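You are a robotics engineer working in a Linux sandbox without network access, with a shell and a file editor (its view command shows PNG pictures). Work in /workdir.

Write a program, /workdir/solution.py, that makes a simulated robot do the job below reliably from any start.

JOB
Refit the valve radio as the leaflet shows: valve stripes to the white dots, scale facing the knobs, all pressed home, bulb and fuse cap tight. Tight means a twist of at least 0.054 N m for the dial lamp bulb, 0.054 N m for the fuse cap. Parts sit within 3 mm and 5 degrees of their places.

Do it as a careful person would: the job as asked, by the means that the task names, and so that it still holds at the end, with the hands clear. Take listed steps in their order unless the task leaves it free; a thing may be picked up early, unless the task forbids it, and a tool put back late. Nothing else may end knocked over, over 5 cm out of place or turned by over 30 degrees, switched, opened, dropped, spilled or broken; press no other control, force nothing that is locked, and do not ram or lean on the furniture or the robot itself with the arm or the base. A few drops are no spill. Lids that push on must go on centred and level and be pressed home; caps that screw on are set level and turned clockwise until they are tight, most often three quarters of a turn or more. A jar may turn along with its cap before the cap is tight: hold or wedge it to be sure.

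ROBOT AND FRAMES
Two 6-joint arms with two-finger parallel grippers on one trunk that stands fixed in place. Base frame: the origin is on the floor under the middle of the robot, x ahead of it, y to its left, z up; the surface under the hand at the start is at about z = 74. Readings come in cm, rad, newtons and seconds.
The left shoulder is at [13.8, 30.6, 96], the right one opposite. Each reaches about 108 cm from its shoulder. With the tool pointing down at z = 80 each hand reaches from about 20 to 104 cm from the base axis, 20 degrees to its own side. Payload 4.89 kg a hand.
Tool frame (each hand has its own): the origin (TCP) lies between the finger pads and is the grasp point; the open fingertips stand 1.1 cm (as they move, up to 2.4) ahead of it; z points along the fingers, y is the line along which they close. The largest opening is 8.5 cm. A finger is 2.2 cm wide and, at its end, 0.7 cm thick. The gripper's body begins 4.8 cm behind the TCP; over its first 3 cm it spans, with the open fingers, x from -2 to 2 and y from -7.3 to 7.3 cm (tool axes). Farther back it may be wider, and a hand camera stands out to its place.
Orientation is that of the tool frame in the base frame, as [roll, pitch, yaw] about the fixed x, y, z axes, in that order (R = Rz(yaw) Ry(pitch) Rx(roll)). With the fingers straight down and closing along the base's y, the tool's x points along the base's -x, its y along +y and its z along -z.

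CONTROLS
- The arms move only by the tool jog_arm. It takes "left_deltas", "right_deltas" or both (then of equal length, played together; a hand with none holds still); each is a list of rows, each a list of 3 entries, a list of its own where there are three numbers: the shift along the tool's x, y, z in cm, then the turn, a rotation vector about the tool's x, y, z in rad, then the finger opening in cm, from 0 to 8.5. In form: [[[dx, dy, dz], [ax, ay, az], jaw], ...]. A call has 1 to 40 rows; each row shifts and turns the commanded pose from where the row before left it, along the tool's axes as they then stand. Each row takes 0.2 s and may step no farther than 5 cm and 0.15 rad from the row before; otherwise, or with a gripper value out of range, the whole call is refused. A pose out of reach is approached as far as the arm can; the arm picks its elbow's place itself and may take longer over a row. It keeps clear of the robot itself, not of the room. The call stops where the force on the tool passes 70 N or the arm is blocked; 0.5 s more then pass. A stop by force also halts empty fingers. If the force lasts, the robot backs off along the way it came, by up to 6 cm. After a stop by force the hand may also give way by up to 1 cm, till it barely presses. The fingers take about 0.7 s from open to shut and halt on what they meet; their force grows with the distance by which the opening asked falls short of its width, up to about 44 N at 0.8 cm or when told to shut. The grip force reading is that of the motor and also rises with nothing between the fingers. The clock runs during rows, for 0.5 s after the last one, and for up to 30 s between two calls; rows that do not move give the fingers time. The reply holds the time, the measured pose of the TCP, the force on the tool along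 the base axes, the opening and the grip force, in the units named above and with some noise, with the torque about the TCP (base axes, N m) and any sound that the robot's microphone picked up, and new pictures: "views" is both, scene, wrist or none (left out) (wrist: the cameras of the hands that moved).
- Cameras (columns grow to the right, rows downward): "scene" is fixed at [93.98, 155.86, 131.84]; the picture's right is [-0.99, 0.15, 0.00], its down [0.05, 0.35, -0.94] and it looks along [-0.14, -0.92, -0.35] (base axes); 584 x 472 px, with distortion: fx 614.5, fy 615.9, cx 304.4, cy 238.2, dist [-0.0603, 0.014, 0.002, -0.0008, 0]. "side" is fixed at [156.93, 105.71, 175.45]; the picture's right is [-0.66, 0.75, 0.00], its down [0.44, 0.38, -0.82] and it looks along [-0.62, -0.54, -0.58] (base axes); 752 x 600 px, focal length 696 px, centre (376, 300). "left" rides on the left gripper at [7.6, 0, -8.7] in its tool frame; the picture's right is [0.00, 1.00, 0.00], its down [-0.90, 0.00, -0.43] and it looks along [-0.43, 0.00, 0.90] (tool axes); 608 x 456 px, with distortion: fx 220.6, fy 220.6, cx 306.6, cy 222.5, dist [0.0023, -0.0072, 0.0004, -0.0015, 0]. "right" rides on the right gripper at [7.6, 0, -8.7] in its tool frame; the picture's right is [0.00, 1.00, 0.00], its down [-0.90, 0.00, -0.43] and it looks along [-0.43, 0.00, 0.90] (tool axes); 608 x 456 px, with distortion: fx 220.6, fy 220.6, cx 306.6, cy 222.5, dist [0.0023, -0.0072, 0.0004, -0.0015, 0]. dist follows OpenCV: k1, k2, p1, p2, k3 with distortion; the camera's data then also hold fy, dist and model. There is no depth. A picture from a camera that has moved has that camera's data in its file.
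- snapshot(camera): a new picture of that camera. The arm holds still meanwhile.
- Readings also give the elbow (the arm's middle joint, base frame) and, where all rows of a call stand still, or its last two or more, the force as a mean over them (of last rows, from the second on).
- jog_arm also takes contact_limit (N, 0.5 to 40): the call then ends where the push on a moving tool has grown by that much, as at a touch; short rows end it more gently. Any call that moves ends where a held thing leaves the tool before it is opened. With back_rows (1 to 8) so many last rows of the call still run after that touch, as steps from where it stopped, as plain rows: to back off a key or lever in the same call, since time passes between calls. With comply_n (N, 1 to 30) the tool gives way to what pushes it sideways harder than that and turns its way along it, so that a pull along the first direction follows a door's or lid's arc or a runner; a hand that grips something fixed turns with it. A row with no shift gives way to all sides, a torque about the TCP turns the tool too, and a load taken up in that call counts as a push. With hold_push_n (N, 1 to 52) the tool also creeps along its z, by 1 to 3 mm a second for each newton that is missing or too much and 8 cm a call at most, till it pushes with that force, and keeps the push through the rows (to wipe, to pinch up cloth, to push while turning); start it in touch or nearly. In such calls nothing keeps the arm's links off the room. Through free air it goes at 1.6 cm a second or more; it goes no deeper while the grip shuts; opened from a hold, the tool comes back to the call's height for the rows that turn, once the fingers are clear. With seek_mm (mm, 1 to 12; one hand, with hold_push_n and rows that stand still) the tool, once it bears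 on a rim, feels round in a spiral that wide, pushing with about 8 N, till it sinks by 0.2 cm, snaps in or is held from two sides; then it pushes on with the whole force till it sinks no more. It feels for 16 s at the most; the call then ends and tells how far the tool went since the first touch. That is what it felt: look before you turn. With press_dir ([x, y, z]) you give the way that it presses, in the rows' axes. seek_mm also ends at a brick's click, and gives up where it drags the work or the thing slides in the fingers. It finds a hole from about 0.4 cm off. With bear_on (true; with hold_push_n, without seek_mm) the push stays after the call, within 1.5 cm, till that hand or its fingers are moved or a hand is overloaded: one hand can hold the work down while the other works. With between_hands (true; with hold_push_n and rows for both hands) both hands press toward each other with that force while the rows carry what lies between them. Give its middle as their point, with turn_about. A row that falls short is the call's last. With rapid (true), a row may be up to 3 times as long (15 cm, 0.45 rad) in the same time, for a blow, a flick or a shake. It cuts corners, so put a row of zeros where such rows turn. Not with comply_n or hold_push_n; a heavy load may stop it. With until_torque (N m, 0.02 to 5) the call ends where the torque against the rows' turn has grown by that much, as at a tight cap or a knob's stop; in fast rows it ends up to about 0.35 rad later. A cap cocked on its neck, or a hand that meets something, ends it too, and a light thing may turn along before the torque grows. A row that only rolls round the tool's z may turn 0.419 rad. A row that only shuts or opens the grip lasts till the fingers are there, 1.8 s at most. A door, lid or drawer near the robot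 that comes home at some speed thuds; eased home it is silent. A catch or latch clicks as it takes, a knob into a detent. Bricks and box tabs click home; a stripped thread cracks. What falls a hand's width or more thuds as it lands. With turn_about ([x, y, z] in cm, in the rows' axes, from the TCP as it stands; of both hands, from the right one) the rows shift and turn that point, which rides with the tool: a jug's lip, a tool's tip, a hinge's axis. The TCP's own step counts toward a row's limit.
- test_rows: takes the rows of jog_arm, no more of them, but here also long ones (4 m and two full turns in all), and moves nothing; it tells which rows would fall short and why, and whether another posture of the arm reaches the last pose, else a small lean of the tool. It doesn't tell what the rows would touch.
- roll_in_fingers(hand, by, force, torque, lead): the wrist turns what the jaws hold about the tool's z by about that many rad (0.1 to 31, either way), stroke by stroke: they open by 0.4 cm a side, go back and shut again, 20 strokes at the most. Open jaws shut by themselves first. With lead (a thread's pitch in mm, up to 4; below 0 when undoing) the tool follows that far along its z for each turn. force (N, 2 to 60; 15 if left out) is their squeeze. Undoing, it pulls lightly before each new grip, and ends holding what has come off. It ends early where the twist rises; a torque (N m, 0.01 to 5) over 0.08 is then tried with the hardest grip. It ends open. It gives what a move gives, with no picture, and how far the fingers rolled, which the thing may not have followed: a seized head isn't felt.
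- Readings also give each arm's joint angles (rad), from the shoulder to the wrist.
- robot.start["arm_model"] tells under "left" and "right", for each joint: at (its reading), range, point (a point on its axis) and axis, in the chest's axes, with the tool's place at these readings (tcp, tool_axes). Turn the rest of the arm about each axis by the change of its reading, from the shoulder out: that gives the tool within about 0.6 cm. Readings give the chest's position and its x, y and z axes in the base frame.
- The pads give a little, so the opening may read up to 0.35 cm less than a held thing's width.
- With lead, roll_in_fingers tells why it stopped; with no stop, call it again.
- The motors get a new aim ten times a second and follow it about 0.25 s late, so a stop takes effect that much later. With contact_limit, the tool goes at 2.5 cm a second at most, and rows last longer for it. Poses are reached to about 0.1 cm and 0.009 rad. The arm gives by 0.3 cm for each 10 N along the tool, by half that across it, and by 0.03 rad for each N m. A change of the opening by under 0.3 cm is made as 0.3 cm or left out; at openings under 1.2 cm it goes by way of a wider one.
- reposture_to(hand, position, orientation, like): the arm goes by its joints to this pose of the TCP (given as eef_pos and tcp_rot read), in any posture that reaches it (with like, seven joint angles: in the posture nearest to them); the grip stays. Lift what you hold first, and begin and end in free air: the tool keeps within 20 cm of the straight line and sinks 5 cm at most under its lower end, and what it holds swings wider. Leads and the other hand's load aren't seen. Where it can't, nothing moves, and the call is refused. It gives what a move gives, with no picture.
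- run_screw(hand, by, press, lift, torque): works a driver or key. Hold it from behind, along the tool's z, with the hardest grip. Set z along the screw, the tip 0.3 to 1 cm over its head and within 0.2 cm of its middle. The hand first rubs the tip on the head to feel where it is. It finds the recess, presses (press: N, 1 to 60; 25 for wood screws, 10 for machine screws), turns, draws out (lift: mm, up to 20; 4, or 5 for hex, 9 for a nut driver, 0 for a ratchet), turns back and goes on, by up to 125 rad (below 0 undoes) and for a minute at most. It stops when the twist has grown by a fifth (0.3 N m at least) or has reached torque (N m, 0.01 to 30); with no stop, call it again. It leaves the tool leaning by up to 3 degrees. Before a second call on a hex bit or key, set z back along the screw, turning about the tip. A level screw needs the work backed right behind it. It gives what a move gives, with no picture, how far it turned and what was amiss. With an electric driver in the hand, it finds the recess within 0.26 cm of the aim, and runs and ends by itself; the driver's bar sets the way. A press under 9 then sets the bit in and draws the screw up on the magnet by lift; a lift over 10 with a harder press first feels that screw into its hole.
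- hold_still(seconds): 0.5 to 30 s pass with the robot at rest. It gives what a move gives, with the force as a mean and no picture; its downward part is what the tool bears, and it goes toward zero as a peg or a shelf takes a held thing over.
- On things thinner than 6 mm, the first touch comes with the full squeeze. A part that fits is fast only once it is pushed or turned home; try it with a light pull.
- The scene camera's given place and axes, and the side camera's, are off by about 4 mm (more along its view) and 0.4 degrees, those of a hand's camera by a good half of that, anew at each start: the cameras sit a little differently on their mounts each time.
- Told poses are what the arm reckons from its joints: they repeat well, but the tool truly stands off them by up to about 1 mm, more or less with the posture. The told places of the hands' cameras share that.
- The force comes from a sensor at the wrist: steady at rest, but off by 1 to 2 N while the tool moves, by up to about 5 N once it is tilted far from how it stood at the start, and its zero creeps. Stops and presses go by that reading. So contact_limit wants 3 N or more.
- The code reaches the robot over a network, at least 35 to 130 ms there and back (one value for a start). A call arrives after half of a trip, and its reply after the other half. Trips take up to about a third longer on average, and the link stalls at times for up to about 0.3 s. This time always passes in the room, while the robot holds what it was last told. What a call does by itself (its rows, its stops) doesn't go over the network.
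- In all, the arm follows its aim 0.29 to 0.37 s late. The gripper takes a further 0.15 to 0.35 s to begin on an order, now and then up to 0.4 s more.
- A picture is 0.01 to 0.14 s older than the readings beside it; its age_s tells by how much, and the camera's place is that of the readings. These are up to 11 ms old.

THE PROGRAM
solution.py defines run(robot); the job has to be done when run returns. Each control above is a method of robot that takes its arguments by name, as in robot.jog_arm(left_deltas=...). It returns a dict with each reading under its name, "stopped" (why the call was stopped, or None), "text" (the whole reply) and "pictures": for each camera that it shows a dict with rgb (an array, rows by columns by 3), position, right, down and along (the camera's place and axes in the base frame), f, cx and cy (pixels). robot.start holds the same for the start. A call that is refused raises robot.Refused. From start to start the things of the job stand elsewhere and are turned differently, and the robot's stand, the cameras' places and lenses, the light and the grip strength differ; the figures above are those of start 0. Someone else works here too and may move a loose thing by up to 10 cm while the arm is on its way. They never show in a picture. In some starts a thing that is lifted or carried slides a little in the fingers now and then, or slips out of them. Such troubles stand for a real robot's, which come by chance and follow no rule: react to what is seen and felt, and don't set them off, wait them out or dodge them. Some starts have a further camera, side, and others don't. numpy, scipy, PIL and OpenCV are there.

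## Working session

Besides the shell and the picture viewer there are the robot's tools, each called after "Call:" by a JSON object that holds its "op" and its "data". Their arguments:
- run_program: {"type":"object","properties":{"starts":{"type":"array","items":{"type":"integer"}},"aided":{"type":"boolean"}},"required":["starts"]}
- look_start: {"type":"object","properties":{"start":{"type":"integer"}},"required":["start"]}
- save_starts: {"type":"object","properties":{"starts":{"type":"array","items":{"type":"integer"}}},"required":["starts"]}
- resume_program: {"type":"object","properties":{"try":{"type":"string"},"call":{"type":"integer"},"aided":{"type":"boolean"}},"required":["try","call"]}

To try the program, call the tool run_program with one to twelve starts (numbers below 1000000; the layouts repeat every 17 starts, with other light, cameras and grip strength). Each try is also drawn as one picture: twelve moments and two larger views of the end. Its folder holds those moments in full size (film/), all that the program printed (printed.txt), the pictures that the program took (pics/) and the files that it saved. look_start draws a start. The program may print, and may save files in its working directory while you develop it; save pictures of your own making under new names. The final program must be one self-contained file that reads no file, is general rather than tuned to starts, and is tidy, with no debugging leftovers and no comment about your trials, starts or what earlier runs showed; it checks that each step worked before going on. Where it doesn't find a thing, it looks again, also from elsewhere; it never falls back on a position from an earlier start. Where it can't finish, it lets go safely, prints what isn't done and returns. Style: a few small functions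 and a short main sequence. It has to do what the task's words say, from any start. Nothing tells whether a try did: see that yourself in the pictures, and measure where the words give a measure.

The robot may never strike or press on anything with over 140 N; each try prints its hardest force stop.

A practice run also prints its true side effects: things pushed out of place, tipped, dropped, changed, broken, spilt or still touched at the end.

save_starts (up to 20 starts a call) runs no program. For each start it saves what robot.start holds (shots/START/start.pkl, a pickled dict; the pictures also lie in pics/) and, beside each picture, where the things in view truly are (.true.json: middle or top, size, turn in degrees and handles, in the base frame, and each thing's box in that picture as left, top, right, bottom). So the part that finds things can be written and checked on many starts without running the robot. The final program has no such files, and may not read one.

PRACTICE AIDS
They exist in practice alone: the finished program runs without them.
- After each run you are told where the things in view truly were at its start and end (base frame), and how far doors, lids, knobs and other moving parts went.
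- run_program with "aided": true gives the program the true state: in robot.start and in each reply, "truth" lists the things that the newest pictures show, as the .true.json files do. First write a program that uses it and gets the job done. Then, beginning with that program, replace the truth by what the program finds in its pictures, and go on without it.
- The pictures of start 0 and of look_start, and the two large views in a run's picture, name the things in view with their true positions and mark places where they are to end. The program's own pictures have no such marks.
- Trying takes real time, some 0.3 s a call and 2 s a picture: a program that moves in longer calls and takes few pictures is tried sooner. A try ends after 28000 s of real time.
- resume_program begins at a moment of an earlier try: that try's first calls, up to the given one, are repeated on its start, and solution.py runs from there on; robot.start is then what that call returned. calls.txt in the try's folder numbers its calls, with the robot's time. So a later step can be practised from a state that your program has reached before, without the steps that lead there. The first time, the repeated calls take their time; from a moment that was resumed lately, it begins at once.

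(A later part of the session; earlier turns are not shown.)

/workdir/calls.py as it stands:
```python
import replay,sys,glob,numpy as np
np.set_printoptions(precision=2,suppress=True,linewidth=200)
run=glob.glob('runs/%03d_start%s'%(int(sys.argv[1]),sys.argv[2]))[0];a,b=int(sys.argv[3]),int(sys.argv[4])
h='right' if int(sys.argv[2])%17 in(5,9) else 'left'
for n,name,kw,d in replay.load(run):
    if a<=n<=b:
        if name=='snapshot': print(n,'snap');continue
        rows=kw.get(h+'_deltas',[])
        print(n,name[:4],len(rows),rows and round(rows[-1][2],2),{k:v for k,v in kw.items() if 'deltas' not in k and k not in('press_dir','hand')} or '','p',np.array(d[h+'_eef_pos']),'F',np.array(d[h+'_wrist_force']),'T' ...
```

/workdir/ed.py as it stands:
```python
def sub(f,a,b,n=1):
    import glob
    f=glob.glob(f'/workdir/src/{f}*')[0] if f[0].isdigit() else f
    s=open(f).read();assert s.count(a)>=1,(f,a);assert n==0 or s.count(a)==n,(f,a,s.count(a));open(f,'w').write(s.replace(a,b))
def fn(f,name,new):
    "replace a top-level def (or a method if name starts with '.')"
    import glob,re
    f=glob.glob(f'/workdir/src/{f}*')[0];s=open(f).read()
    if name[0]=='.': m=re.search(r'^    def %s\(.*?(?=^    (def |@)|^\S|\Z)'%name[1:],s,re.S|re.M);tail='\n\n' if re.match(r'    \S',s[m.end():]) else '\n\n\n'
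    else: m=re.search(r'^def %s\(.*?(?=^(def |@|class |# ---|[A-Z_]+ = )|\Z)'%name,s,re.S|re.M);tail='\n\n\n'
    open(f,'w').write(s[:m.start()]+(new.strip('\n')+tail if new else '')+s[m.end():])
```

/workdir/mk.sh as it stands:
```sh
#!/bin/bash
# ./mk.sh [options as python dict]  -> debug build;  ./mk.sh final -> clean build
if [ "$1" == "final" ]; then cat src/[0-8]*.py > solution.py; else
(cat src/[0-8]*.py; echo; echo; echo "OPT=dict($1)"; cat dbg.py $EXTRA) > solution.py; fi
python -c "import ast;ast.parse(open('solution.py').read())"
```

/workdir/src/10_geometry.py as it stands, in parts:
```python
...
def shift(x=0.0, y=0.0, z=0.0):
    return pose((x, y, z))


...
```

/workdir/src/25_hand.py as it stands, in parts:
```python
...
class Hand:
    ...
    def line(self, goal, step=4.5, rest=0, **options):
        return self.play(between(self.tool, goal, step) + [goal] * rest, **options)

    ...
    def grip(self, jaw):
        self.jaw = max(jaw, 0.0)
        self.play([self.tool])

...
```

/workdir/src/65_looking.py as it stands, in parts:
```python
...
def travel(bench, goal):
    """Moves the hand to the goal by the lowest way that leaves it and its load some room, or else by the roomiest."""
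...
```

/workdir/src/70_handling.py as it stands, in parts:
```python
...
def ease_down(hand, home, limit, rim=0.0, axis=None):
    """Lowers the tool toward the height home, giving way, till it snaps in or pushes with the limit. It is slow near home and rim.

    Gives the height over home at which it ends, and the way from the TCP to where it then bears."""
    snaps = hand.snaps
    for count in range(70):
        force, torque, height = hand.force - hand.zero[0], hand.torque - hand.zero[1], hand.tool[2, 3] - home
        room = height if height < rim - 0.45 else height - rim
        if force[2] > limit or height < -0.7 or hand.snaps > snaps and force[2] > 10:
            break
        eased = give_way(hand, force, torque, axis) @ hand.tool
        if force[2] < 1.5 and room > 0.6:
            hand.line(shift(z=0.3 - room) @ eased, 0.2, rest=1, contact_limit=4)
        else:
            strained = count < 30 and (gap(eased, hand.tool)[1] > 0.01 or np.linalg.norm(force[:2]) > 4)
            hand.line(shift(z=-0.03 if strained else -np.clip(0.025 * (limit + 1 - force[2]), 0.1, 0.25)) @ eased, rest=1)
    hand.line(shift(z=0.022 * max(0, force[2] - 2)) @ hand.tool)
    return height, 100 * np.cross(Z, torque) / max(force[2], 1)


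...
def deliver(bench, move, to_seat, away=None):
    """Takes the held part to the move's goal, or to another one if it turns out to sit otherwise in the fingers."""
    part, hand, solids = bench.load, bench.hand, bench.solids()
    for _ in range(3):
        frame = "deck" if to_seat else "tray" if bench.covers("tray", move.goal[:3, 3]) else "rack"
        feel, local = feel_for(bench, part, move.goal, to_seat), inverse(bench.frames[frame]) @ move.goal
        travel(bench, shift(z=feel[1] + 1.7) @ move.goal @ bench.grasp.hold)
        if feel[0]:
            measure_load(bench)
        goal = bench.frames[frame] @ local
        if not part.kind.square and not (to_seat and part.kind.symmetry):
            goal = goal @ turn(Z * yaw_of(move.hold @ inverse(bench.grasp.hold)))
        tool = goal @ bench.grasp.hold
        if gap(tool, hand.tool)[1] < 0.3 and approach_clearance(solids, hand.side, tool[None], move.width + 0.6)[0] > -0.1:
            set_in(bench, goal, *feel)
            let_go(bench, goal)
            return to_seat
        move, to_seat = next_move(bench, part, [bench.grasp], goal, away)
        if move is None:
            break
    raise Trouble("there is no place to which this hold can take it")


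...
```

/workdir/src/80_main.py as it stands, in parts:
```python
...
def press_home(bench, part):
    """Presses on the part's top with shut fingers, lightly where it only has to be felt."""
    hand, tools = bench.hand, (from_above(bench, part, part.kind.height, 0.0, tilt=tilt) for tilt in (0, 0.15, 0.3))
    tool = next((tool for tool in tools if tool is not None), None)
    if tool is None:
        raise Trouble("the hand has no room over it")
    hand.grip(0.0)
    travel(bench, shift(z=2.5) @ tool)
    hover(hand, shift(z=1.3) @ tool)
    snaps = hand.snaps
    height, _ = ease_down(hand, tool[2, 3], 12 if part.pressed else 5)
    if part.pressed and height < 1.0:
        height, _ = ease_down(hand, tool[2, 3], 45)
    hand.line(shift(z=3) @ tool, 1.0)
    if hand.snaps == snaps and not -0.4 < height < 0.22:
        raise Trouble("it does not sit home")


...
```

```bash
cd /workdir && cat fc.py; python calls.py 31 61 852 864 2>&1 | cut -c1-220
```

```text
"fc.py RUN START a b: relative pose/force rows"
import replay,sys,glob,numpy as np
run=glob.glob('runs/%03d_start%s'%(int(sys.argv[1]),sys.argv[2]))[0];a,b=int(sys.argv[3]),int(sys.argv[4])
h='right' if int(sys.argv[2])%17 in(5,9) else 'left';p0=None
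from scipy.spatial.transform import Rotation as R
for n,name,kw,d in replay.load(run):
    if a<=n<=b and name!='snapshot':
        p,F,T=[np.array(d[h+k]) for k in('_eef_pos','_wrist_force','_torque')];r=R.from_euler('xyz',d[h+'_tcp_rot'])
        if name=='hold_still': p0,F0,T0,r0=p,F,T,r;print(n,'hold',p);continue
        if p0 is None: continue
        print(n,'d %5.2f %5.2f %5.2f'%tuple(p-p0),'yaw %4.1f'%np.degrees((r*r0.inv()).as_rotvec()[2]),'F %4.1f %4.1f %4.1f'%tuple(F-F0),'T %5.2f %5.2f %5.2f'%tuple(T-T0),'SNAP'*('snap' in d['text']))
852 jog_ 2 1.74  p [80.67 30.56 83.91] F [-1.2 -1.  19.1] T [0.07, -0.04, -0.05] o 2.88 30.4 
853 jog_ 2 1.74  p [80.65 30.56 83.85] F [-2.3 -0.6 22.4] T [0.0, -0.06, -0.07] o 2.88 30.2 
854 jog_ 2 1.74  p [80.62 30.54 83.8 ] F [-3.6 -1.5 26.6] T [0.1, 0.03, 0.14] o 2.88 31.2 
855 jog_ 2 1.74  p [80.62 30.57 83.78] F [ 0.3 -0.8 25.9] T [0.02, -0.06, -0.09] o 2.88 30.8 
856 jog_ 2 1.74  p [80.61 30.55 83.76] F [-0.1 -1.8 25.9] T [0.01, -0.09, 0.12] o 2.88 30.4 
857 jog_ 2 1.74  p [80.6  30.57 83.74] F [ 0.  -0.9 27.7] T [0.01, -0.04, -0.11] o 2.88 30.3 
858 jog_ 1 1.74  p [80.6  30.56 83.74] F [ 2.7  0.7 16.7] T [0.06, -0.24, -0.09] o 2.88 30.7 
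859 jog_ 1 3.68  p [80.58 30.57 83.73] F [0.7 0.  1.3] T [0.02, 0.13, 0.0] o 3.72 0.1 
860 jog_ 4 3.68  p [80.57 30.71 88.78] F [ 0.5 -0.5  0.7] T [0.08, 0.1, 0.0] o 3.72 0.1 
861 jog_ 1 0.0  p [80.58 30.7  88.87] F [ 0.5 -0.9  1.1] T [0.11, 0.06, 0.01] o 0.0 20.8 
862 jog_ 6 0.0  p [80.76 30.54 90.1 ] F [-0.4  0.5  0.6] T [-0.06, -0.07, -0.01] o 0.0 22.2 stopped in row 4 (left hand): the held thing left the tool; 
863 jog_ 1 0.0  p [80.77 30.54 90.08] F [-0.2  0.5  0.5] T [-0.06, -0.06, -0.01] o 0.0 22.3 
864 jog_ 1 0.0  p [80.77 30.54 90.08] F [-0.5  0.8  0.4] T [-0.08, -0.09, -0.02] o 0.0 22.1 
```

```bash
cd /workdir && python - <<'E'
from ed import *
sub('80','''    hand.grip(0.0)
    travel(bench, shift(z=2.5) @ tool)
''','''    hand.line(shift(z=max(0.0, tool[2, 3] + 2.5 - hand.tool[2, 3])) @ hand.tool)
    hand.grip(0.0)
    travel(bench, shift(z=2.5) @ tool)
''')
sub('70','''    hand.line(shift(z=0.022 * max(0, force[2] - 2)) @ hand.tool)
    return height''','''    for _ in range(3):
        if hand.force[2] - hand.zero[0][2] > 4:
            hand.line(shift(z=0.028 * (hand.force[2] - hand.zero[0][2] - 2)) @ hand.tool, rest=1)
    return height''')
E
python fake.py 5 7 2>&1 | tail -5 & python fake.py 9 1 2 2>&1 | tail -5; wait; ./mk.sh "upto=19,troubles=4,until=3200"; cp -r src bak/src_032
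```

```text
5 aer:30 sca:15 coi:60 coi:75,30 cap:50,15 bul:scr0,75,60,s1.5 det:60,15 out:60,0 rec:130,30,0 mix:50,15 amp:drag1,90,40,15 scr:15 plu:drag1,drag3,90,50 fus:0,s2.0 kno:15 t700 cpu92
7 aer:30 coi:130,60 coi:drag3,90,50 cap:50,0 bul:90,60,s1.5 det:60,0 out:30,0 rec:130,60,15 mix:30,0 amp:90,30,0 plu:130,40 fus:0,s2.6 t719 cpu55
9 aer:40 sca:15 coi:60 coi:50 cap:drag2,75,30,15 bul:90,60,s1.1 det:60,15 out:60,15 rec:15 mix:40,15 amp:15 scr:15 plu:60,15 fus:0,s2.0 kno:15 t574 cpu79
UNREACHABLE ROW [106.23  42.18  80.49]
UNREACHABLE ROW [106.23  42.18  83.49]
1 aer:30 coi:90,50 coi:75,40 cap:30,0 bul:90,60,s1.5 out:50,0 rec:mix30,drag3,drag1,drag2,90,30,0 amp:60,0 plu:50 fus:0,s2.6 t646 cpu47
2 aer:30 coi:40 cap:drag2,drag2,130,40,0 bul:90,60,s1.5 det:60,0 out:30,0 rec:15 mix:drag2,90,30,0 amp:30,0 plu:30 fus:0,s2.6 t616 cpu72
```

Call:
{"op": "run_program", "data": {"starts": [69,70,72,73,75,76,77,79,81,82,83,84], "aided": true}}

```text
start 69: the program ran to its end; ended at 2259 s after 1307 calls; force stops 0; side effects: none; picture: runs/032_start69/film.png
truly, at the start (base frame, cm): radio chassis middle [73.4, 28.5, 78.8], turned -135.0 degrees; mains fuse middle [47.1, 11.7, 76.4], turned -151.0 degrees; tuning scale middle [44.2, 4.4, 81.2], turned 119.0 degrees; rectifier valve middle [108.3, 49.3, 75.5], turned 77.0 degrees; output valve middle [74.0, 51.8, 75.5], turned -99.0 degrees; detector valve middle [74.3, 62.4, 77.6], turned 167.0 degrees; amplifier valve middle [101.1, 38.0, 75.4], turned -45.0 degrees; mixer valve middle [104.4, 45.6, 77.6], turned -106.0 degrees; square coil can middle [102.1, 58.7, 75.5], turned 131.0 degrees; square coil can middle [57.2, 33.0, 75.5], turned -163.0 degrees; smoothing capacitor middle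 [70.7, 58.4, 75.5], turned -106.0 degrees; voltage plug middle [67.5, 48.6, 75.0], turned 126.0 degrees; telescopic aerial middle [102.7, 51.1, 80.1], turned -45.0 degrees; round screening can middle [59.7, -0.1, 79.5], turned -151.0 degrees; round screening can middle [54.3, -3.1, 79.5], turned -151.0 degrees; control knob middle [56.6, 5.0, 77.1], turned -151.0 degrees
truly, at the end (base frame, cm): radio chassis middle [73.4, 28.5, 78.8], turned -135.0 degrees; tuning scale middle [78.3, 19.3, 83.6], turned -135.0 degrees; rectifier valve middle [81.7, 38.6, 81.9], turned -45.0 degrees; output valve middle [77.1, 33.9, 81.6], turned -45.0 degrees; detector valve middle [72.5, 29.3, 81.0], turned -45.0 degrees; amplifier valve middle [67.9, 24.7, 81.0], turned -45.0 degrees; mixer valve middle [63.3, 20.1, 81.0], turned -45.0 degrees; square coil can middle [75.2, 23.1, 80.8], turned 135.0 degrees; square coil can middle [70.6, 18.5, 80.8], turned 135.0 degrees; smoothing capacitor middle [80.4, 28.2, 80.9], turned 135.0 degrees; voltage plug middle [73.0, 39.5, 79.1], turned 135.0 degrees; telescopic aerial middle [90.7, 32.4, 82.4], turned -105.0 degrees; round screening can middle [67.9, 24.7, 82.0], turned -120.0 degrees; round screening can middle [63.3, 20.1, 82.0], turned -150.0 degrees; control knob middle [62.9, 29.7, 79.9], turned -120.0 degrees; control knob middle [58.3, 25.1, 79.9], turned -120.0 degrees
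failed []
calls 1307 time 2259.3 cpu 125

start 70: the program ran to its end; ended at 2398 s after 1249 calls; force stops 0; side effects: none; picture: runs/032_start70/film.png
truly, at the start (base frame, cm): radio chassis middle [73.4, 28.5, 78.8], turned -135.0 degrees; mains fuse middle [40.5, 15.7, 76.4], turned -140.0 degrees; tuning scale middle [38.9, 7.9, 81.2], turned 130.0 degrees; rectifier valve middle [98.3, 46.7, 79.6], turned -45.0 degrees; output valve middle [68.8, 56.1, 75.5], turned -23.0 degrees; detector valve middle [72.5, 50.3, 75.4], turned 98.0 degrees; amplifier valve middle [88.8, 71.7, 75.4], turned -156.0 degrees; mixer valve middle [95.2, 36.7, 75.4], turned 144.0 degrees; square coil can middle [92.1, 61.7, 78.5], turned -45.0 degrees; square coil can middle [77.9, 67.6, 75.5], turned 109.0 degrees; smoothing capacitor middle [108.1, 46.1, 75.5], turned -3.0 degrees; voltage plug middle [69.7, 44.3, 75.0], turned -61.0 degrees; telescopic aerial middle [102.7, 51.1, 80.1], turned -45.0 degrees; round screening can middle [55.0, 6.3, 79.5], turned -140.0 degrees; round screening can middle [50.2, 2.3, 79.5], turned -140.0 degrees; control knob middle [51.0, 10.8, 77.1], turned -140.0 degrees
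truly, at the end (base frame, cm): radio chassis middle [73.4, 28.4, 78.8], turned -135.0 degrees; mains fuse middle [77.5, 44.0, 80.4], turned -104.0 degrees; tuning scale middle [78.2, 19.2, 83.6], turned -135.0 degrees; rectifier valve middle [81.6, 38.5, 81.9], turned -45.0 degrees; output valve middle [77.1, 33.9, 81.6], turned -45.0 degrees; detector valve middle [72.5, 29.3, 81.0], turned -46.0 degrees; amplifier valve middle [67.9, 24.7, 81.0], turned -45.0 degrees; mixer valve middle [63.3, 20.1, 81.0], turned -45.0 degrees; square coil can middle [75.3, 23.0, 80.8], turned -135.0 degrees; square coil can middle [70.7, 18.5, 80.8], turned 135.0 degrees; smoothing capacitor middle [114.8, 47.6, 75.6], turned -61.0 degrees; voltage plug middle [73.0, 39.4, 79.1], turned 135.0 degrees; telescopic aerial middle [90.6, 32.4, 82.4], turned -90.0 degrees; round screening can middle [67.9, 24.7, 82.0], turned -120.0 degrees; round screening can middle [63.3, 20.1, 82.0], turned -150.0 degrees; control knob middle [67.5, 34.3, 79.9], turned -120.0 degrees
capacitor: the fingertips did not find it
capacitor: the fingers can't get at it
capacitor: the fingers can't get at it
capacitor: the fingers can't get at it
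failed ['capacitor']
calls 1249 time 2398.0 cpu 325

start 72: the program ran to its end; ended at 2475 s after 1348 calls; force stops 0; side effects: none; picture: runs/032_start72/film.png
truly, at the start (base frame, cm): radio chassis middle [73.7, 29.3, 78.8], turned 38.0 degrees; mains fuse middle [42.6, 14.9, 76.4], turned -131.0 degrees; tuning scale middle [42.4, 6.9, 81.2], turned 139.0 degrees; rectifier valve middle [104.3, 42.8, 75.5], turned -165.0 degrees; output valve middle [90.3, 70.5, 75.5], turned 136.0 degrees; detector valve middle [88.5, 47.5, 78.7], turned -45.0 degrees; amplifier valve middle [69.1, 56.8, 75.4], turned 104.0 degrees; mixer valve middle [107.3, 48.1, 75.4], turned 117.0 degrees; square coil can middle [97.4, 37.8, 75.5], turned -129.0 degrees; square coil can middle [62.4, 47.4, 75.5], turned 12.0 degrees; smoothing capacitor middle [72.9, 46.1, 75.6], turned 103.0 degrees; voltage plug middle [74.3, 63.8, 75.4], turned 21.0 degrees; telescopic aerial middle [102.7, 51.1, 80.1], turned -45.0 degrees; round screening can middle [58.5, 8.1, 79.5], turned -131.0 degrees; round screening can middle [54.5, 3.4, 79.5], turned -131.0 degrees; control knob middle [53.8, 11.9, 77.1], turned -131.0 degrees
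truly, at the end (base frame, cm): radio chassis middle [73.6, 29.4, 78.8], turned 38.0 degrees; mains fuse middle [67.6, 14.4, 80.4], turned -111.0 degrees; tuning scale middle [69.8, 39.0, 83.6], turned 38.0 degrees; rectifier valve middle [64.1, 20.4, 81.9], turned 128.0 degrees; output valve middle [69.3, 24.4, 81.6], turned 128.0 degrees; detector valve middle [74.4, 28.4, 81.0], turned 128.0 degrees; amplifier valve middle [79.5, 32.4, 81.0], turned 129.0 degrees; mixer valve middle [84.6, 36.4, 81.0], turned 128.0 degrees; square coil can middle [72.5, 34.9, 80.8], turned -52.0 degrees; square coil can middle [77.6, 39.0, 80.8], turned -52.0 degrees; smoothing capacitor middle [66.7, 30.4, 80.9], turned 128.0 degrees; voltage plug middle [72.7, 18.4, 79.1], turned 128.0 degrees; telescopic aerial middle [56.0, 27.6, 82.4], turned -97.0 degrees; round screening can middle [84.7, 36.4, 82.0], turned -127.0 degrees; round screening can middle [79.5, 32.4, 82.0], turned -97.0 degrees; control knob middle [83.8, 26.9, 79.9], turned -111.0 degrees
coil can: the fingers did not close on it
failed []
calls 1348 time 2474.6 cpu 147

start 73: the program ran to its end; ended at 2767 s after 1504 calls; force stops 0; side effects: none; picture: runs/032_start73/film.png
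truly, at the start (base frame, cm): radio chassis middle [72.0, -36.8, 78.8], turned -180.0 degrees; mains fuse middle [42.0, -22.2, 76.4], turned 179.0 degrees; tuning scale middle [35.7, -27.2, 81.2], turned 89.0 degrees; rectifier valve middle [103.1, -12.6, 75.5], turned 176.0 degrees; output valve middle [90.9, -18.7, 75.5], turned 78.0 degrees; detector valve middle [82.0, -18.8, 75.4], turned -38.0 degrees; amplifier valve middle [80.9, -50.8, 75.4], turned 48.0 degrees; mixer valve middle [90.3, -12.5, 75.4], turned 118.0 degrees; square coil can middle [103.3, -48.8, 75.5], turned -24.0 degrees; square coil can middle [83.6, -13.6, 75.5], turned 56.0 degrees; smoothing capacitor middle [70.9, -14.4, 75.5], turned -66.0 degrees; voltage plug middle [111.0, -47.5, 75.0], turned 72.0 degrees; telescopic aerial middle [107.9, -42.6, 80.1], turned -91.0 degrees; round screening can middle [46.9, -38.8, 79.5], turned 179.0 degrees; round screening can middle [40.7, -38.7, 79.5], turned 179.0 degrees; control knob middle [46.8, -32.8, 77.1], turned 179.0 degrees
truly, at the end (base frame, cm): radio chassis middle [72.0, -36.7, 78.8], turned 180.0 degrees; mains fuse middle [86.0, -28.7, 80.4], turned 168.0 degrees; tuning scale middle [68.9, -46.7, 83.6], turned 180.0 degrees; rectifier valve middle [84.9, -35.5, 81.9], turned -90.0 degrees; output valve middle [78.5, -35.5, 81.6], turned -90.0 degrees; detector valve middle [72.0, -35.4, 81.0], turned -90.0 degrees; amplifier valve middle [65.4, -35.4, 81.0], turned -90.0 degrees; mixer valve middle [59.0, -35.5, 81.0], turned -90.0 degrees; square coil can middle [69.4, -41.9, 80.8], turned 90.0 degrees; square coil can middle [62.9, -41.8, 80.8], turned 90.0 degrees; smoothing capacitor middle [76.9, -41.9, 80.9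], turned 90.0 degrees; voltage plug middle [79.5, -28.7, 79.1], turned 90.0 degrees; telescopic aerial middle [86.9, -46.2, 82.4], turned -180.0 degrees; round screening can middle [65.5, -35.5, 82.0], turned -165.0 degrees; round screening can middle [59.0, -35.5, 82.0], turned 180.0 degrees; control knob middle [72.0, -28.5, 79.9], turned -151.0 degrees
fuse cap: the arm was stopped on its way (stopped in row 9 (right hand): the held thing left the tool; the commanded pose is now the measured one)
fuse cap: it does not show clearly
fuse cap: the camera can't get there
fuse cap: the camera can't get there
failed ['fuse cap']
calls 1504 time 2767.4 cpu 190

start 75: the program ran to its end; ended at 2960 s after 1668 calls; force stops 0; side effects: none; picture: runs/032_start75/film.png
truly, at the start (base frame, cm): radio chassis middle [64.9, 35.4, 78.8], turned 135.0 degrees; mains fuse middle [47.0, 20.4, 76.4], turned -141.0 degrees; tuning scale middle [45.3, 12.6, 81.2], turned 129.0 degrees; rectifier valve middle [103.8, 49.3, 75.5], turned -128.0 degrees; output valve middle [83.3, 47.7, 75.5], turned 108.0 degrees; detector valve middle [82.1, 40.9, 75.4], turned -14.0 degrees; amplifier valve middle [107.6, 60.5, 75.4], turned -168.0 degrees; mixer valve middle [69.1, 56.3, 75.4], turned 173.0 degrees; square coil can middle [97.5, 42.1, 75.5], turned 95.0 degrees; square coil can middle [109.0, 54.1, 75.5], turned 87.0 degrees; smoothing capacitor middle [75.3, 57.6, 75.5], turned 38.0 degrees; voltage plug middle [98.7, 69.0, 75.0], turned -135.0 degrees; telescopic aerial middle [102.7, 58.2, 80.1], turned -45.0 degrees; round screening can middle [61.4, 10.9, 79.5], turned -141.0 degrees; round screening can middle [56.5, 6.9, 79.5], turned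 -141.0 degrees; control knob middle [57.5, 15.4, 77.1], turned -141.0 degrees
truly, at the end (base frame, cm): radio chassis middle [64.9, 35.4, 78.8], turned 135.0 degrees; tuning scale middle [55.7, 30.5, 83.6], turned 135.0 degrees; rectifier valve middle [75.0, 27.1, 81.9], turned -135.0 degrees; output valve middle [70.5, 31.7, 81.6], turned -135.0 degrees; detector valve middle [65.8, 36.3, 81.0], turned -135.0 degrees; amplifier valve middle [61.2, 40.9, 81.0], turned -135.0 degrees; mixer valve middle [56.6, 45.4, 81.0], turned -135.0 degrees; square coil can middle [59.5, 33.5, 80.8], turned 45.0 degrees; square coil can middle [54.9, 38.1, 80.8], turned 45.0 degrees; smoothing capacitor middle [64.7, 28.3, 80.9], turned -135.0 degrees; voltage plug middle [75.9, 35.8, 79.1], turned 45.0 degrees; telescopic aerial middle [68.9, 18.1, 82.4], turned -30.0 degrees; round screening can middle [61.2, 40.9, 82.0], turned -121.0 degrees; round screening can middle [56.6, 45.4, 82.0], turned -119.0 degrees; control knob middle [66.2, 45.8, 79.9], turned -105.0 degrees; control knob middle [61.6, 50.4, 79.9], turned -105.0 degrees
coil can: the fingers met something on their way down
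capacitor: it does not sit home
failed []
calls 1668 time 2960.0 cpu 165

start 76: the program ran to its end; ended at 2557 s after 1440 calls; force stops 0; side effects: none; picture: runs/032_start76/film.png
truly, at the start (base frame, cm): radio chassis middle [73.4, 28.5, 78.8], turned -135.0 degrees; mains fuse middle [45.3, 11.6, 76.4], turned -149.0 degrees; tuning scale middle [42.6, 4.1, 81.2], turned 121.0 degrees; rectifier valve middle [74.6, 64.1, 75.5], turned -138.0 degrees; output valve middle [67.7, 47.7, 75.5], turned 72.0 degrees; detector valve middle [88.5, 47.5, 78.7], turned -45.0 degrees; amplifier valve middle [108.2, 44.8, 75.4], turned 63.0 degrees; mixer valve middle [102.3, 58.0, 75.4], turned 49.0 degrees; square coil can middle [73.0, 53.7, 75.5], turned -170.0 degrees; square coil can middle [97.4, 32.2, 75.5], turned 55.0 degrees; smoothing capacitor middle [101.4, 36.6, 75.5], turned -18.0 degrees; voltage plug middle [66.1, 53.0, 75.0], turned 109.0 degrees; telescopic aerial middle [102.7, 51.1, 80.1], turned -45.0 degrees; round screening can middle [58.3, 0.2, 79.5], turned -149.0 degrees; round screening can middle [53.0, -3.0, 79.5], turned -149.0 degrees; control knob middle [55.1, 5.3, 77.1], turned -149.0 degrees
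truly, at the end (base frame, cm): radio chassis middle [73.3, 28.5, 78.8], turned -135.0 degrees; mains fuse middle [77.5, 44.0, 80.4], turned -105.0 degrees; tuning scale middle [78.3, 19.3, 83.6], turned -135.0 degrees; rectifier valve middle [81.6, 38.5, 81.9], turned -44.0 degrees; output valve middle [77.1, 33.9, 81.6], turned -45.0 degrees; detector valve middle [72.5, 29.3, 81.0], turned -45.0 degrees; amplifier valve middle [67.8, 24.7, 81.0], turned -45.0 degrees; mixer valve middle [63.3, 20.1, 81.0], turned -45.0 degrees; square coil can middle [75.2, 23.1, 80.8], turned 135.0 degrees; square coil can middle [70.6, 18.4, 80.8], turned 45.0 degrees; smoothing capacitor middle [80.4, 28.2, 80.9], turned 135.0 degrees; voltage plug middle [72.9, 39.4, 79.1], turned 135.0 degrees; telescopic aerial middle [90.6, 32.4, 82.4], turned -105.0 degrees; round screening can middle [67.9, 24.7, 82.0], turned -118.0 degrees; round screening can middle [63.3, 20.1, 82.0], turned -150.0 degrees; control knob middle [62.9, 29.7, 79.9], turned -120.0 degrees
bulb: the fingers did not close on it
failed []
calls 1440 time 2556.6 cpu 137

start 77: the program ran to its end; ended at 2964 s after 1765 calls; force stops 0; side effects: none; picture: runs/032_start77/film.png
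truly, at the start (base frame, cm): radio chassis middle [69.9, -32.9, 78.8], turned 94.0 degrees; mains fuse middle [40.8, -24.5, 76.4], turned -176.0 degrees; tuning scale middle [35.0, -30.0, 81.2], turned 94.0 degrees; rectifier valve middle [102.5, -41.5, 79.6], turned -90.0 degrees; output valve middle [110.6, -48.4, 75.5], turned -25.0 degrees; detector valve middle [85.5, -41.4, 75.4], turned -122.0 degrees; amplifier valve middle [102.8, -34.3, 78.7], turned 57.0 degrees; mixer valve middle [102.0, -53.7, 75.4], turned 101.0 degrees; square coil can middle [91.5, -12.3, 75.5], turned -35.0 degrees; square coil can middle [87.7, -49.6, 75.5], turned -106.0 degrees; smoothing capacitor middle [91.1, -42.8, 75.5], turned -117.0 degrees; voltage plug middle [89.5, -23.9, 75.0], turned 22.0 degrees; telescopic aerial middle [108.8, -41.5, 80.1], turned -90.0 degrees; round screening can middle [47.2, -40.6, 79.5], turned -176.0 degrees; round screening can middle [41.0, -41.1, 79.5], turned -176.0 degrees; control knob middle [46.5, -34.6, 77.1], turned -176.0 degrees
truly, at the end (base frame, cm): radio chassis middle [69.6, -32.9, 78.8], turned 95.0 degrees; tuning scale middle [59.5, -30.9, 83.6], turned 95.0 degrees; rectifier valve middle [72.0, -45.8, 81.9], turned -175.0 degrees; output valve middle [71.4, -39.3, 81.6], turned -174.0 degrees; detector valve middle [70.9, -32.8, 81.0], turned -175.0 degrees; amplifier valve middle [70.3, -26.3, 81.0], turned -175.0 degrees; mixer valve middle [69.8, -19.9, 81.0], turned -175.0 degrees; square coil can middle [63.7, -24.4, 80.8], turned 5.0 degrees; square coil can middle [64.3, -30.9, 80.8], turned 5.0 degrees; smoothing capacitor middle [64.9, -38.3, 80.9], turned -175.0 degrees; voltage plug middle [78.3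, -39.7, 79.1], turned -175.0 degrees; telescopic aerial middle [61.5, -48.7, 82.4], turned -99.0 degrees; round screening can middle [69.7, -19.9, 82.0], turned -130.0 degrees; round screening can middle [70.3, -26.3, 81.9], turned 175.0 degrees; control knob middle [77.3, -25.7, 79.9], turned -161.0 degrees; control knob middle [76.7, -19.2, 79.9], turned -160.0 degrees
failed []
calls 1765 time 2964.0 cpu 133

start 79: the program ran to its end; ended at 2836 s after 1692 calls; force stops 0; side effects: none; picture: runs/032_start79/film.png
truly, at the start (base frame, cm): radio chassis middle [70.5, 24.3, 78.8], turned -58.0 degrees; mains fuse middle [46.8, 11.5, 76.4], turned -132.0 degrees; tuning scale middle [46.4, 3.6, 81.2], turned 138.0 degrees; rectifier valve middle [111.0, 42.5, 75.5], turned -166.0 degrees; output valve middle [87.5, 37.0, 75.5], turned 22.0 degrees; detector valve middle [93.6, 33.7, 75.4], turned -98.0 degrees; amplifier valve middle [92.5, 68.4, 75.4], turned 43.0 degrees; mixer valve middle [103.8, 35.4, 75.4], turned 109.0 degrees; square coil can middle [104.8, 56.0, 75.5], turned 132.0 degrees; square coil can middle [97.1, 27.6, 75.5], turned 176.0 degrees; smoothing capacitor middle [83.6, 40.5, 75.5], turned 157.0 degrees; voltage plug middle [72.6, 50.3, 75.0], turned 117.0 degrees; telescopic aerial middle [106.3, 47.6, 80.1], turned -45.0 degrees; round screening can middle [62.6, 4.4, 79.5], turned -132.0 degrees; round screening can middle [58.5, -0.2, 79.5], turned -132.0 degrees; control knob middle [58.0, 8.3, 77.1], turned -132.0 degrees
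truly, at the end (base frame, cm): radio chassis middle [70.5, 24.3, 78.8], turned -58.0 degrees; mains fuse middle [56.2, 31.8, 80.4], turned -102.0 degrees; tuning scale middle [80.4, 27.2, 83.6], turned -58.0 degrees; rectifier valve middle [62.5, 34.6, 81.9], turned 31.0 degrees; output valve middle [66.0, 29.1, 81.6], turned 32.0 degrees; detector valve middle [69.4, 23.6, 81.0], turned 33.0 degrees; amplifier valve middle [72.9, 18.1, 81.0], turned 32.0 degrees; mixer valve middle [76.4, 12.6, 81.0], turned 32.0 degrees; square coil can middle [79.7, 19.4, 80.8], turned -148.0 degrees; square coil can middle [76.2, 24.9, 80.8], turned -148.0 degrees; smoothing capacitor middle [72.3, 31.1, 80.9], turned 32.0 degrees; voltage plug middle [59.7, 26.3, 79.1], turned -148.0 degrees; telescopic aerial middle [70.4, 42.0, 82.4], turned -13.0 degrees; round screening can middle [76.4, 12.6, 82.0], turned -148.0 degrees; round screening can middle [72.9, 18.1, 82.0], turned -117.0 degrees; control knob middle [63.5, 19.9, 79.9], turned -118.0 degrees
bulb: it does not stand on its holder
bulb: it does not show clearly
bulb: it does not show clearly
bulb: it does not show clearly
failed ['bulb']
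calls 1692 time 2836.4 cpu 256

start 81: the program ran to its end; ended at 2597 s after 1579 calls; force stops 0; side effects: none; picture: runs/032_start81/film.png
truly, at the start (base frame, cm): radio chassis middle [73.4, 28.5, 78.8], turned -135.0 degrees; mains fuse middle [47.5, 6.8, 76.4], turned -127.0 degrees; tuning scale middle [47.7, -1.2, 81.2], turned 143.0 degrees; rectifier valve middle [98.3, 46.7, 79.6], turned -45.0 degrees; output valve middle [78.0, 66.8, 75.5], turned 35.0 degrees; detector valve middle [106.5, 47.3, 75.4], turned -57.0 degrees; amplifier valve middle [101.8, 39.2, 75.4], turned -70.0 degrees; mixer valve middle [111.8, 48.8, 75.4], turned -44.0 degrees; square coil can middle [101.9, 59.6, 75.5], turned -40.0 degrees; square coil can middle [72.1, 57.0, 75.5], turned -45.0 degrees; smoothing capacitor middle [67.0, 46.3, 75.5], turned 30.0 degrees; voltage plug middle [70.0, 52.8, 75.0], turned 160.0 degrees; telescopic aerial middle [102.7, 51.1, 80.1], turned -45.0 degrees; round screening can middle [63.7, 0.9, 79.5], turned -127.0 degrees; round screening can middle [60.0, -4.1, 79.5], turned -127.0 degrees; control knob middle [58.8, 4.4, 77.1], turned -127.0 degrees
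truly, at the end (base frame, cm): radio chassis middle [73.4, 28.5, 78.8], turned -135.0 degrees; tuning scale middle [78.2, 19.2, 83.6], turned -135.0 degrees; rectifier valve middle [81.6, 38.6, 81.9], turned -45.0 degrees; output valve middle [77.0, 34.0, 81.6], turned -45.0 degrees; detector valve middle [72.5, 29.3, 81.0], turned -44.0 degrees; amplifier valve middle [67.9, 24.7, 81.0], turned -45.0 degrees; mixer valve middle [63.3, 20.1, 81.0], turned -44.0 degrees; square coil can middle [70.6, 18.5, 80.8], turned 135.0 degrees; square coil can middle [75.2, 23.1, 80.8], turned 135.0 degrees; smoothing capacitor middle [80.4, 28.2, 80.9], turned 135.0 degrees; voltage plug middle [73.0, 39.5, 79.1], turned 135.0 degrees; telescopic aerial middle [90.6, 32.4, 82.4], turned -90.0 degrees; round screening can middle [67.9, 24.7, 82.0], turned -102.0 degrees; round screening can middle [63.3, 20.1, 82.0], turned -150.0 degrees; control knob middle [67.5, 34.3, 79.9], turned -90.0 degrees; control knob middle [58.3, 25.1, 79.9], turned -104.0 degrees
failed []
calls 1579 time 2597.4 cpu 118

start 82: the program ran to its end; ended at 2815 s after 1604 calls; force stops 0; side effects: none; picture: runs/032_start82/film.png
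truly, at the start (base frame, cm): radio chassis middle [73.4, 28.5, 78.8], turned -135.0 degrees; mains fuse middle [40.4, 15.7, 76.4], turned -135.0 degrees; tuning scale middle [39.6, 7.7, 81.2], turned 135.0 degrees; rectifier valve middle [100.6, 39.8, 75.5], turned 33.0 degrees; output valve middle [102.0, 58.0, 75.5], turned 136.0 degrees; detector valve middle [74.2, 54.3, 75.4], turned -174.0 degrees; amplifier valve middle [81.5, 48.5, 75.4], turned 54.0 degrees; mixer valve middle [106.5, 45.7, 75.4], turned 111.0 degrees; square coil can middle [66.1, 52.4, 75.5], turned -64.0 degrees; square coil can middle [72.0, 47.1, 75.5], turned -134.0 degrees; smoothing capacitor middle [63.6, 46.6, 75.5], turned 84.0 degrees; voltage plug middle [96.0, 31.5, 75.0], turned 179.0 degrees; telescopic aerial middle [102.7, 51.1, 80.1], turned -45.0 degrees; round screening can middle [55.7, 7.8, 79.5], turned -135.0 degrees; round screening can middle [51.4, 3.3, 79.5], turned -135.0 degrees; control knob middle [51.3, 11.8, 77.1], turned -135.0 degrees
truly, at the end (base frame, cm): radio chassis middle [73.3, 28.5, 78.8], turned -135.0 degrees; mains fuse middle [77.5, 44.0, 80.4], turned -107.0 degrees; tuning scale middle [80.1, 15.1, 77.6], turned -133.0 degrees; rectifier valve middle [81.7, 38.5, 81.9], turned -45.0 degrees; output valve middle [77.0, 33.9, 81.6], turned -44.0 degrees; detector valve middle [72.4, 29.4, 81.0], turned -45.0 degrees; amplifier valve middle [67.8, 24.8, 81.0], turned -45.0 degrees; mixer valve middle [63.2, 20.2, 81.0], turned -45.0 degrees; square coil can middle [70.6, 18.5, 80.8], turned 135.0 degrees; square coil can middle [75.2, 23.1, 80.8], turned 135.0 degrees; smoothing capacitor middle [80.3, 28.2, 80.9], turned 135.0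 degrees; voltage plug middle [72.9, 39.5, 79.1], turned -45.0 degrees; telescopic aerial middle [90.6, 32.4, 82.4], turned -105.0 degrees; round screening can middle [67.9, 24.7, 82.0], turned -120.0 degrees; round screening can middle [63.3, 20.1, 82.0], turned -150.0 degrees; control knob middle [67.5, 34.3, 79.9], turned -120.0 degrees
scale: it does not sit home
scale: it is no longer where it was
scale: it is no longer where it was
scale: it is no longer where it was
detector: the fingers did not close on it
plug: the arm was stopped on its way (stopped in row 8 (left hand): the held thing left the tool; the commanded pose is now the measured one)
failed ['scale']
calls 1604 time 2814.6 cpu 151

start 83: the program ran to its end; ended at 2247 s after 1239 calls; force stops 0; side effects: none; picture: runs/032_start83/film.png
truly, at the start (base frame, cm): radio chassis middle [76.9, 24.9, 78.8], turned -135.0 degrees; mains fuse middle [50.1, 12.9, 76.4], turned -138.0 degrees; tuning scale middle [48.9, 5.0, 81.2], turned 132.0 degrees; rectifier valve middle [105.0, 26.5, 75.5], turned 155.0 degrees; output valve middle [70.8, 41.4, 75.5], turned -174.0 degrees; detector valve middle [73.9, 47.5, 75.4], turned -143.0 degrees; amplifier valve middle [95.1, 38.8, 78.7], turned -46.0 degrees; mixer valve middle [94.3, 48.6, 78.7], turned -46.0 degrees; square coil can middle [96.0, 62.9, 75.5], turned 126.0 degrees; square coil can middle [72.4, 56.8, 75.5], turned -7.0 degrees; smoothing capacitor middle [111.3, 40.5, 75.5], turned 41.0 degrees; voltage plug middle [63.9, 33.3, 75.0], turned 173.0 degrees; telescopic aerial middle [104.1, 47.6, 80.1], turned -46.0 degrees; round screening can middle [65.0, 4.1, 79.5], turned -138.0 degrees; round screening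 can middle [60.4, 0.0, 79.5], turned -138.0 degrees; control knob middle [60.9, 8.4, 77.1], turned -138.0 degrees
truly, at the end (base frame, cm): radio chassis middle [76.9, 24.9, 78.8], turned -135.0 degrees; tuning scale middle [81.8, 15.8, 83.6], turned -135.0 degrees; rectifier valve middle [85.2, 35.0, 81.9], turned -45.0 degrees; output valve middle [80.6, 30.4, 81.6], turned -45.0 degrees; detector valve middle [76.0, 25.8, 81.0], turned -45.0 degrees; amplifier valve middle [71.4, 21.2, 81.0], turned -45.0 degrees; mixer valve middle [66.8, 16.7, 81.0], turned -45.0 degrees; square coil can middle [74.2, 15.0, 80.8], turned 135.0 degrees; square coil can middle [78.8, 19.5, 80.8], turned 135.0 degrees; smoothing capacitor middle [83.9, 24.7, 80.9], turned 135.0 degrees; voltage plug middle [76.5, 35.9, 79.1], turned 135.0 degrees; telescopic aerial middle [94.2, 28.8, 82.4], turned -90.0 degrees; round screening can middle [71.4, 21.2, 82.0], turned -123.0 degrees; round screening can middle [66.8, 16.6, 82.0], turned -157.0 degrees; control knob middle [66.5, 26.2, 79.9], turned -120.0 degrees; control knob middle [61.9, 21.6, 79.9], turned -124.0 degrees
failed []
calls 1239 time 2246.8 cpu 135

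start 84: the program ran to its end; ended at 2333 s after 1291 calls; force stops 0; side effects: none; picture: runs/032_start84/film.png
truly, at the start (base frame, cm): radio chassis middle [73.4, 28.5, 78.8], turned -135.0 degrees; mains fuse middle [41.9, 13.3, 76.4], turned -130.0 degrees; tuning scale middle [41.6, 5.3, 81.2], turned 140.0 degrees; rectifier valve middle [98.8, 37.7, 75.5], turned 129.0 degrees; output valve middle [69.5, 59.0, 75.5], turned 73.0 degrees; detector valve middle [76.8, 52.7, 75.4], turned 51.0 degrees; amplifier valve middle [112.0, 48.8, 75.4], turned 124.0 degrees; mixer valve middle [65.3, 54.6, 75.4], turned 170.0 degrees; square coil can middle [75.1, 67.3, 75.5], turned 28.0 degrees; square coil can middle [81.9, 72.8, 75.5], turned 145.0 degrees; smoothing capacitor middle [107.0, 42.4, 75.5], turned 66.0 degrees; voltage plug middle [57.9, 45.0, 75.0], turned 99.0 degrees; telescopic aerial middle [102.3, 52.4, 80.1], turned -47.0 degrees; round screening can middle [57.8, 6.5, 79.5], turned -130.0 degrees; round screening can middle [53.7, 1.8, 79.5], turned -130.0 degrees; control knob middle [53.1, 10.3, 77.1], turned -130.0 degrees
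truly, at the end (base frame, cm): radio chassis middle [73.3, 28.5, 78.8], turned -135.0 degrees; tuning scale middle [78.2, 19.3, 83.6], turned -135.0 degrees; rectifier valve middle [81.6, 38.6, 81.9], turned -44.0 degrees; output valve middle [77.0, 34.0, 81.6], turned -46.0 degrees; detector valve middle [72.4, 29.4, 81.0], turned -46.0 degrees; amplifier valve middle [67.9, 24.8, 81.0], turned -44.0 degrees; mixer valve middle [63.3, 20.2, 81.0], turned -44.0 degrees; square coil can middle [70.6, 18.5, 80.9], turned 135.0 degrees; square coil can middle [75.2, 23.1, 80.8], turned 135.0 degrees; smoothing capacitor middle [80.4, 28.2, 80.9], turned 135.0 degrees; voltage plug middle [72.9, 39.5, 79.1], turned 135.0 degrees; telescopic aerial middle [90.6, 32.4, 82.4], turned -105.0 degrees; round screening can middle [63.3, 20.2, 82.0], turned -151.0 degrees; round screening can middle [67.9, 24.8, 82.0], turned -105.0 degrees; control knob middle [62.9, 29.7, 79.9], turned -105.0 degrees; control knob middle [58.3, 25.1, 79.9], turned -105.0 degrees
failed []
calls 1291 time 2332.6 cpu 138
```

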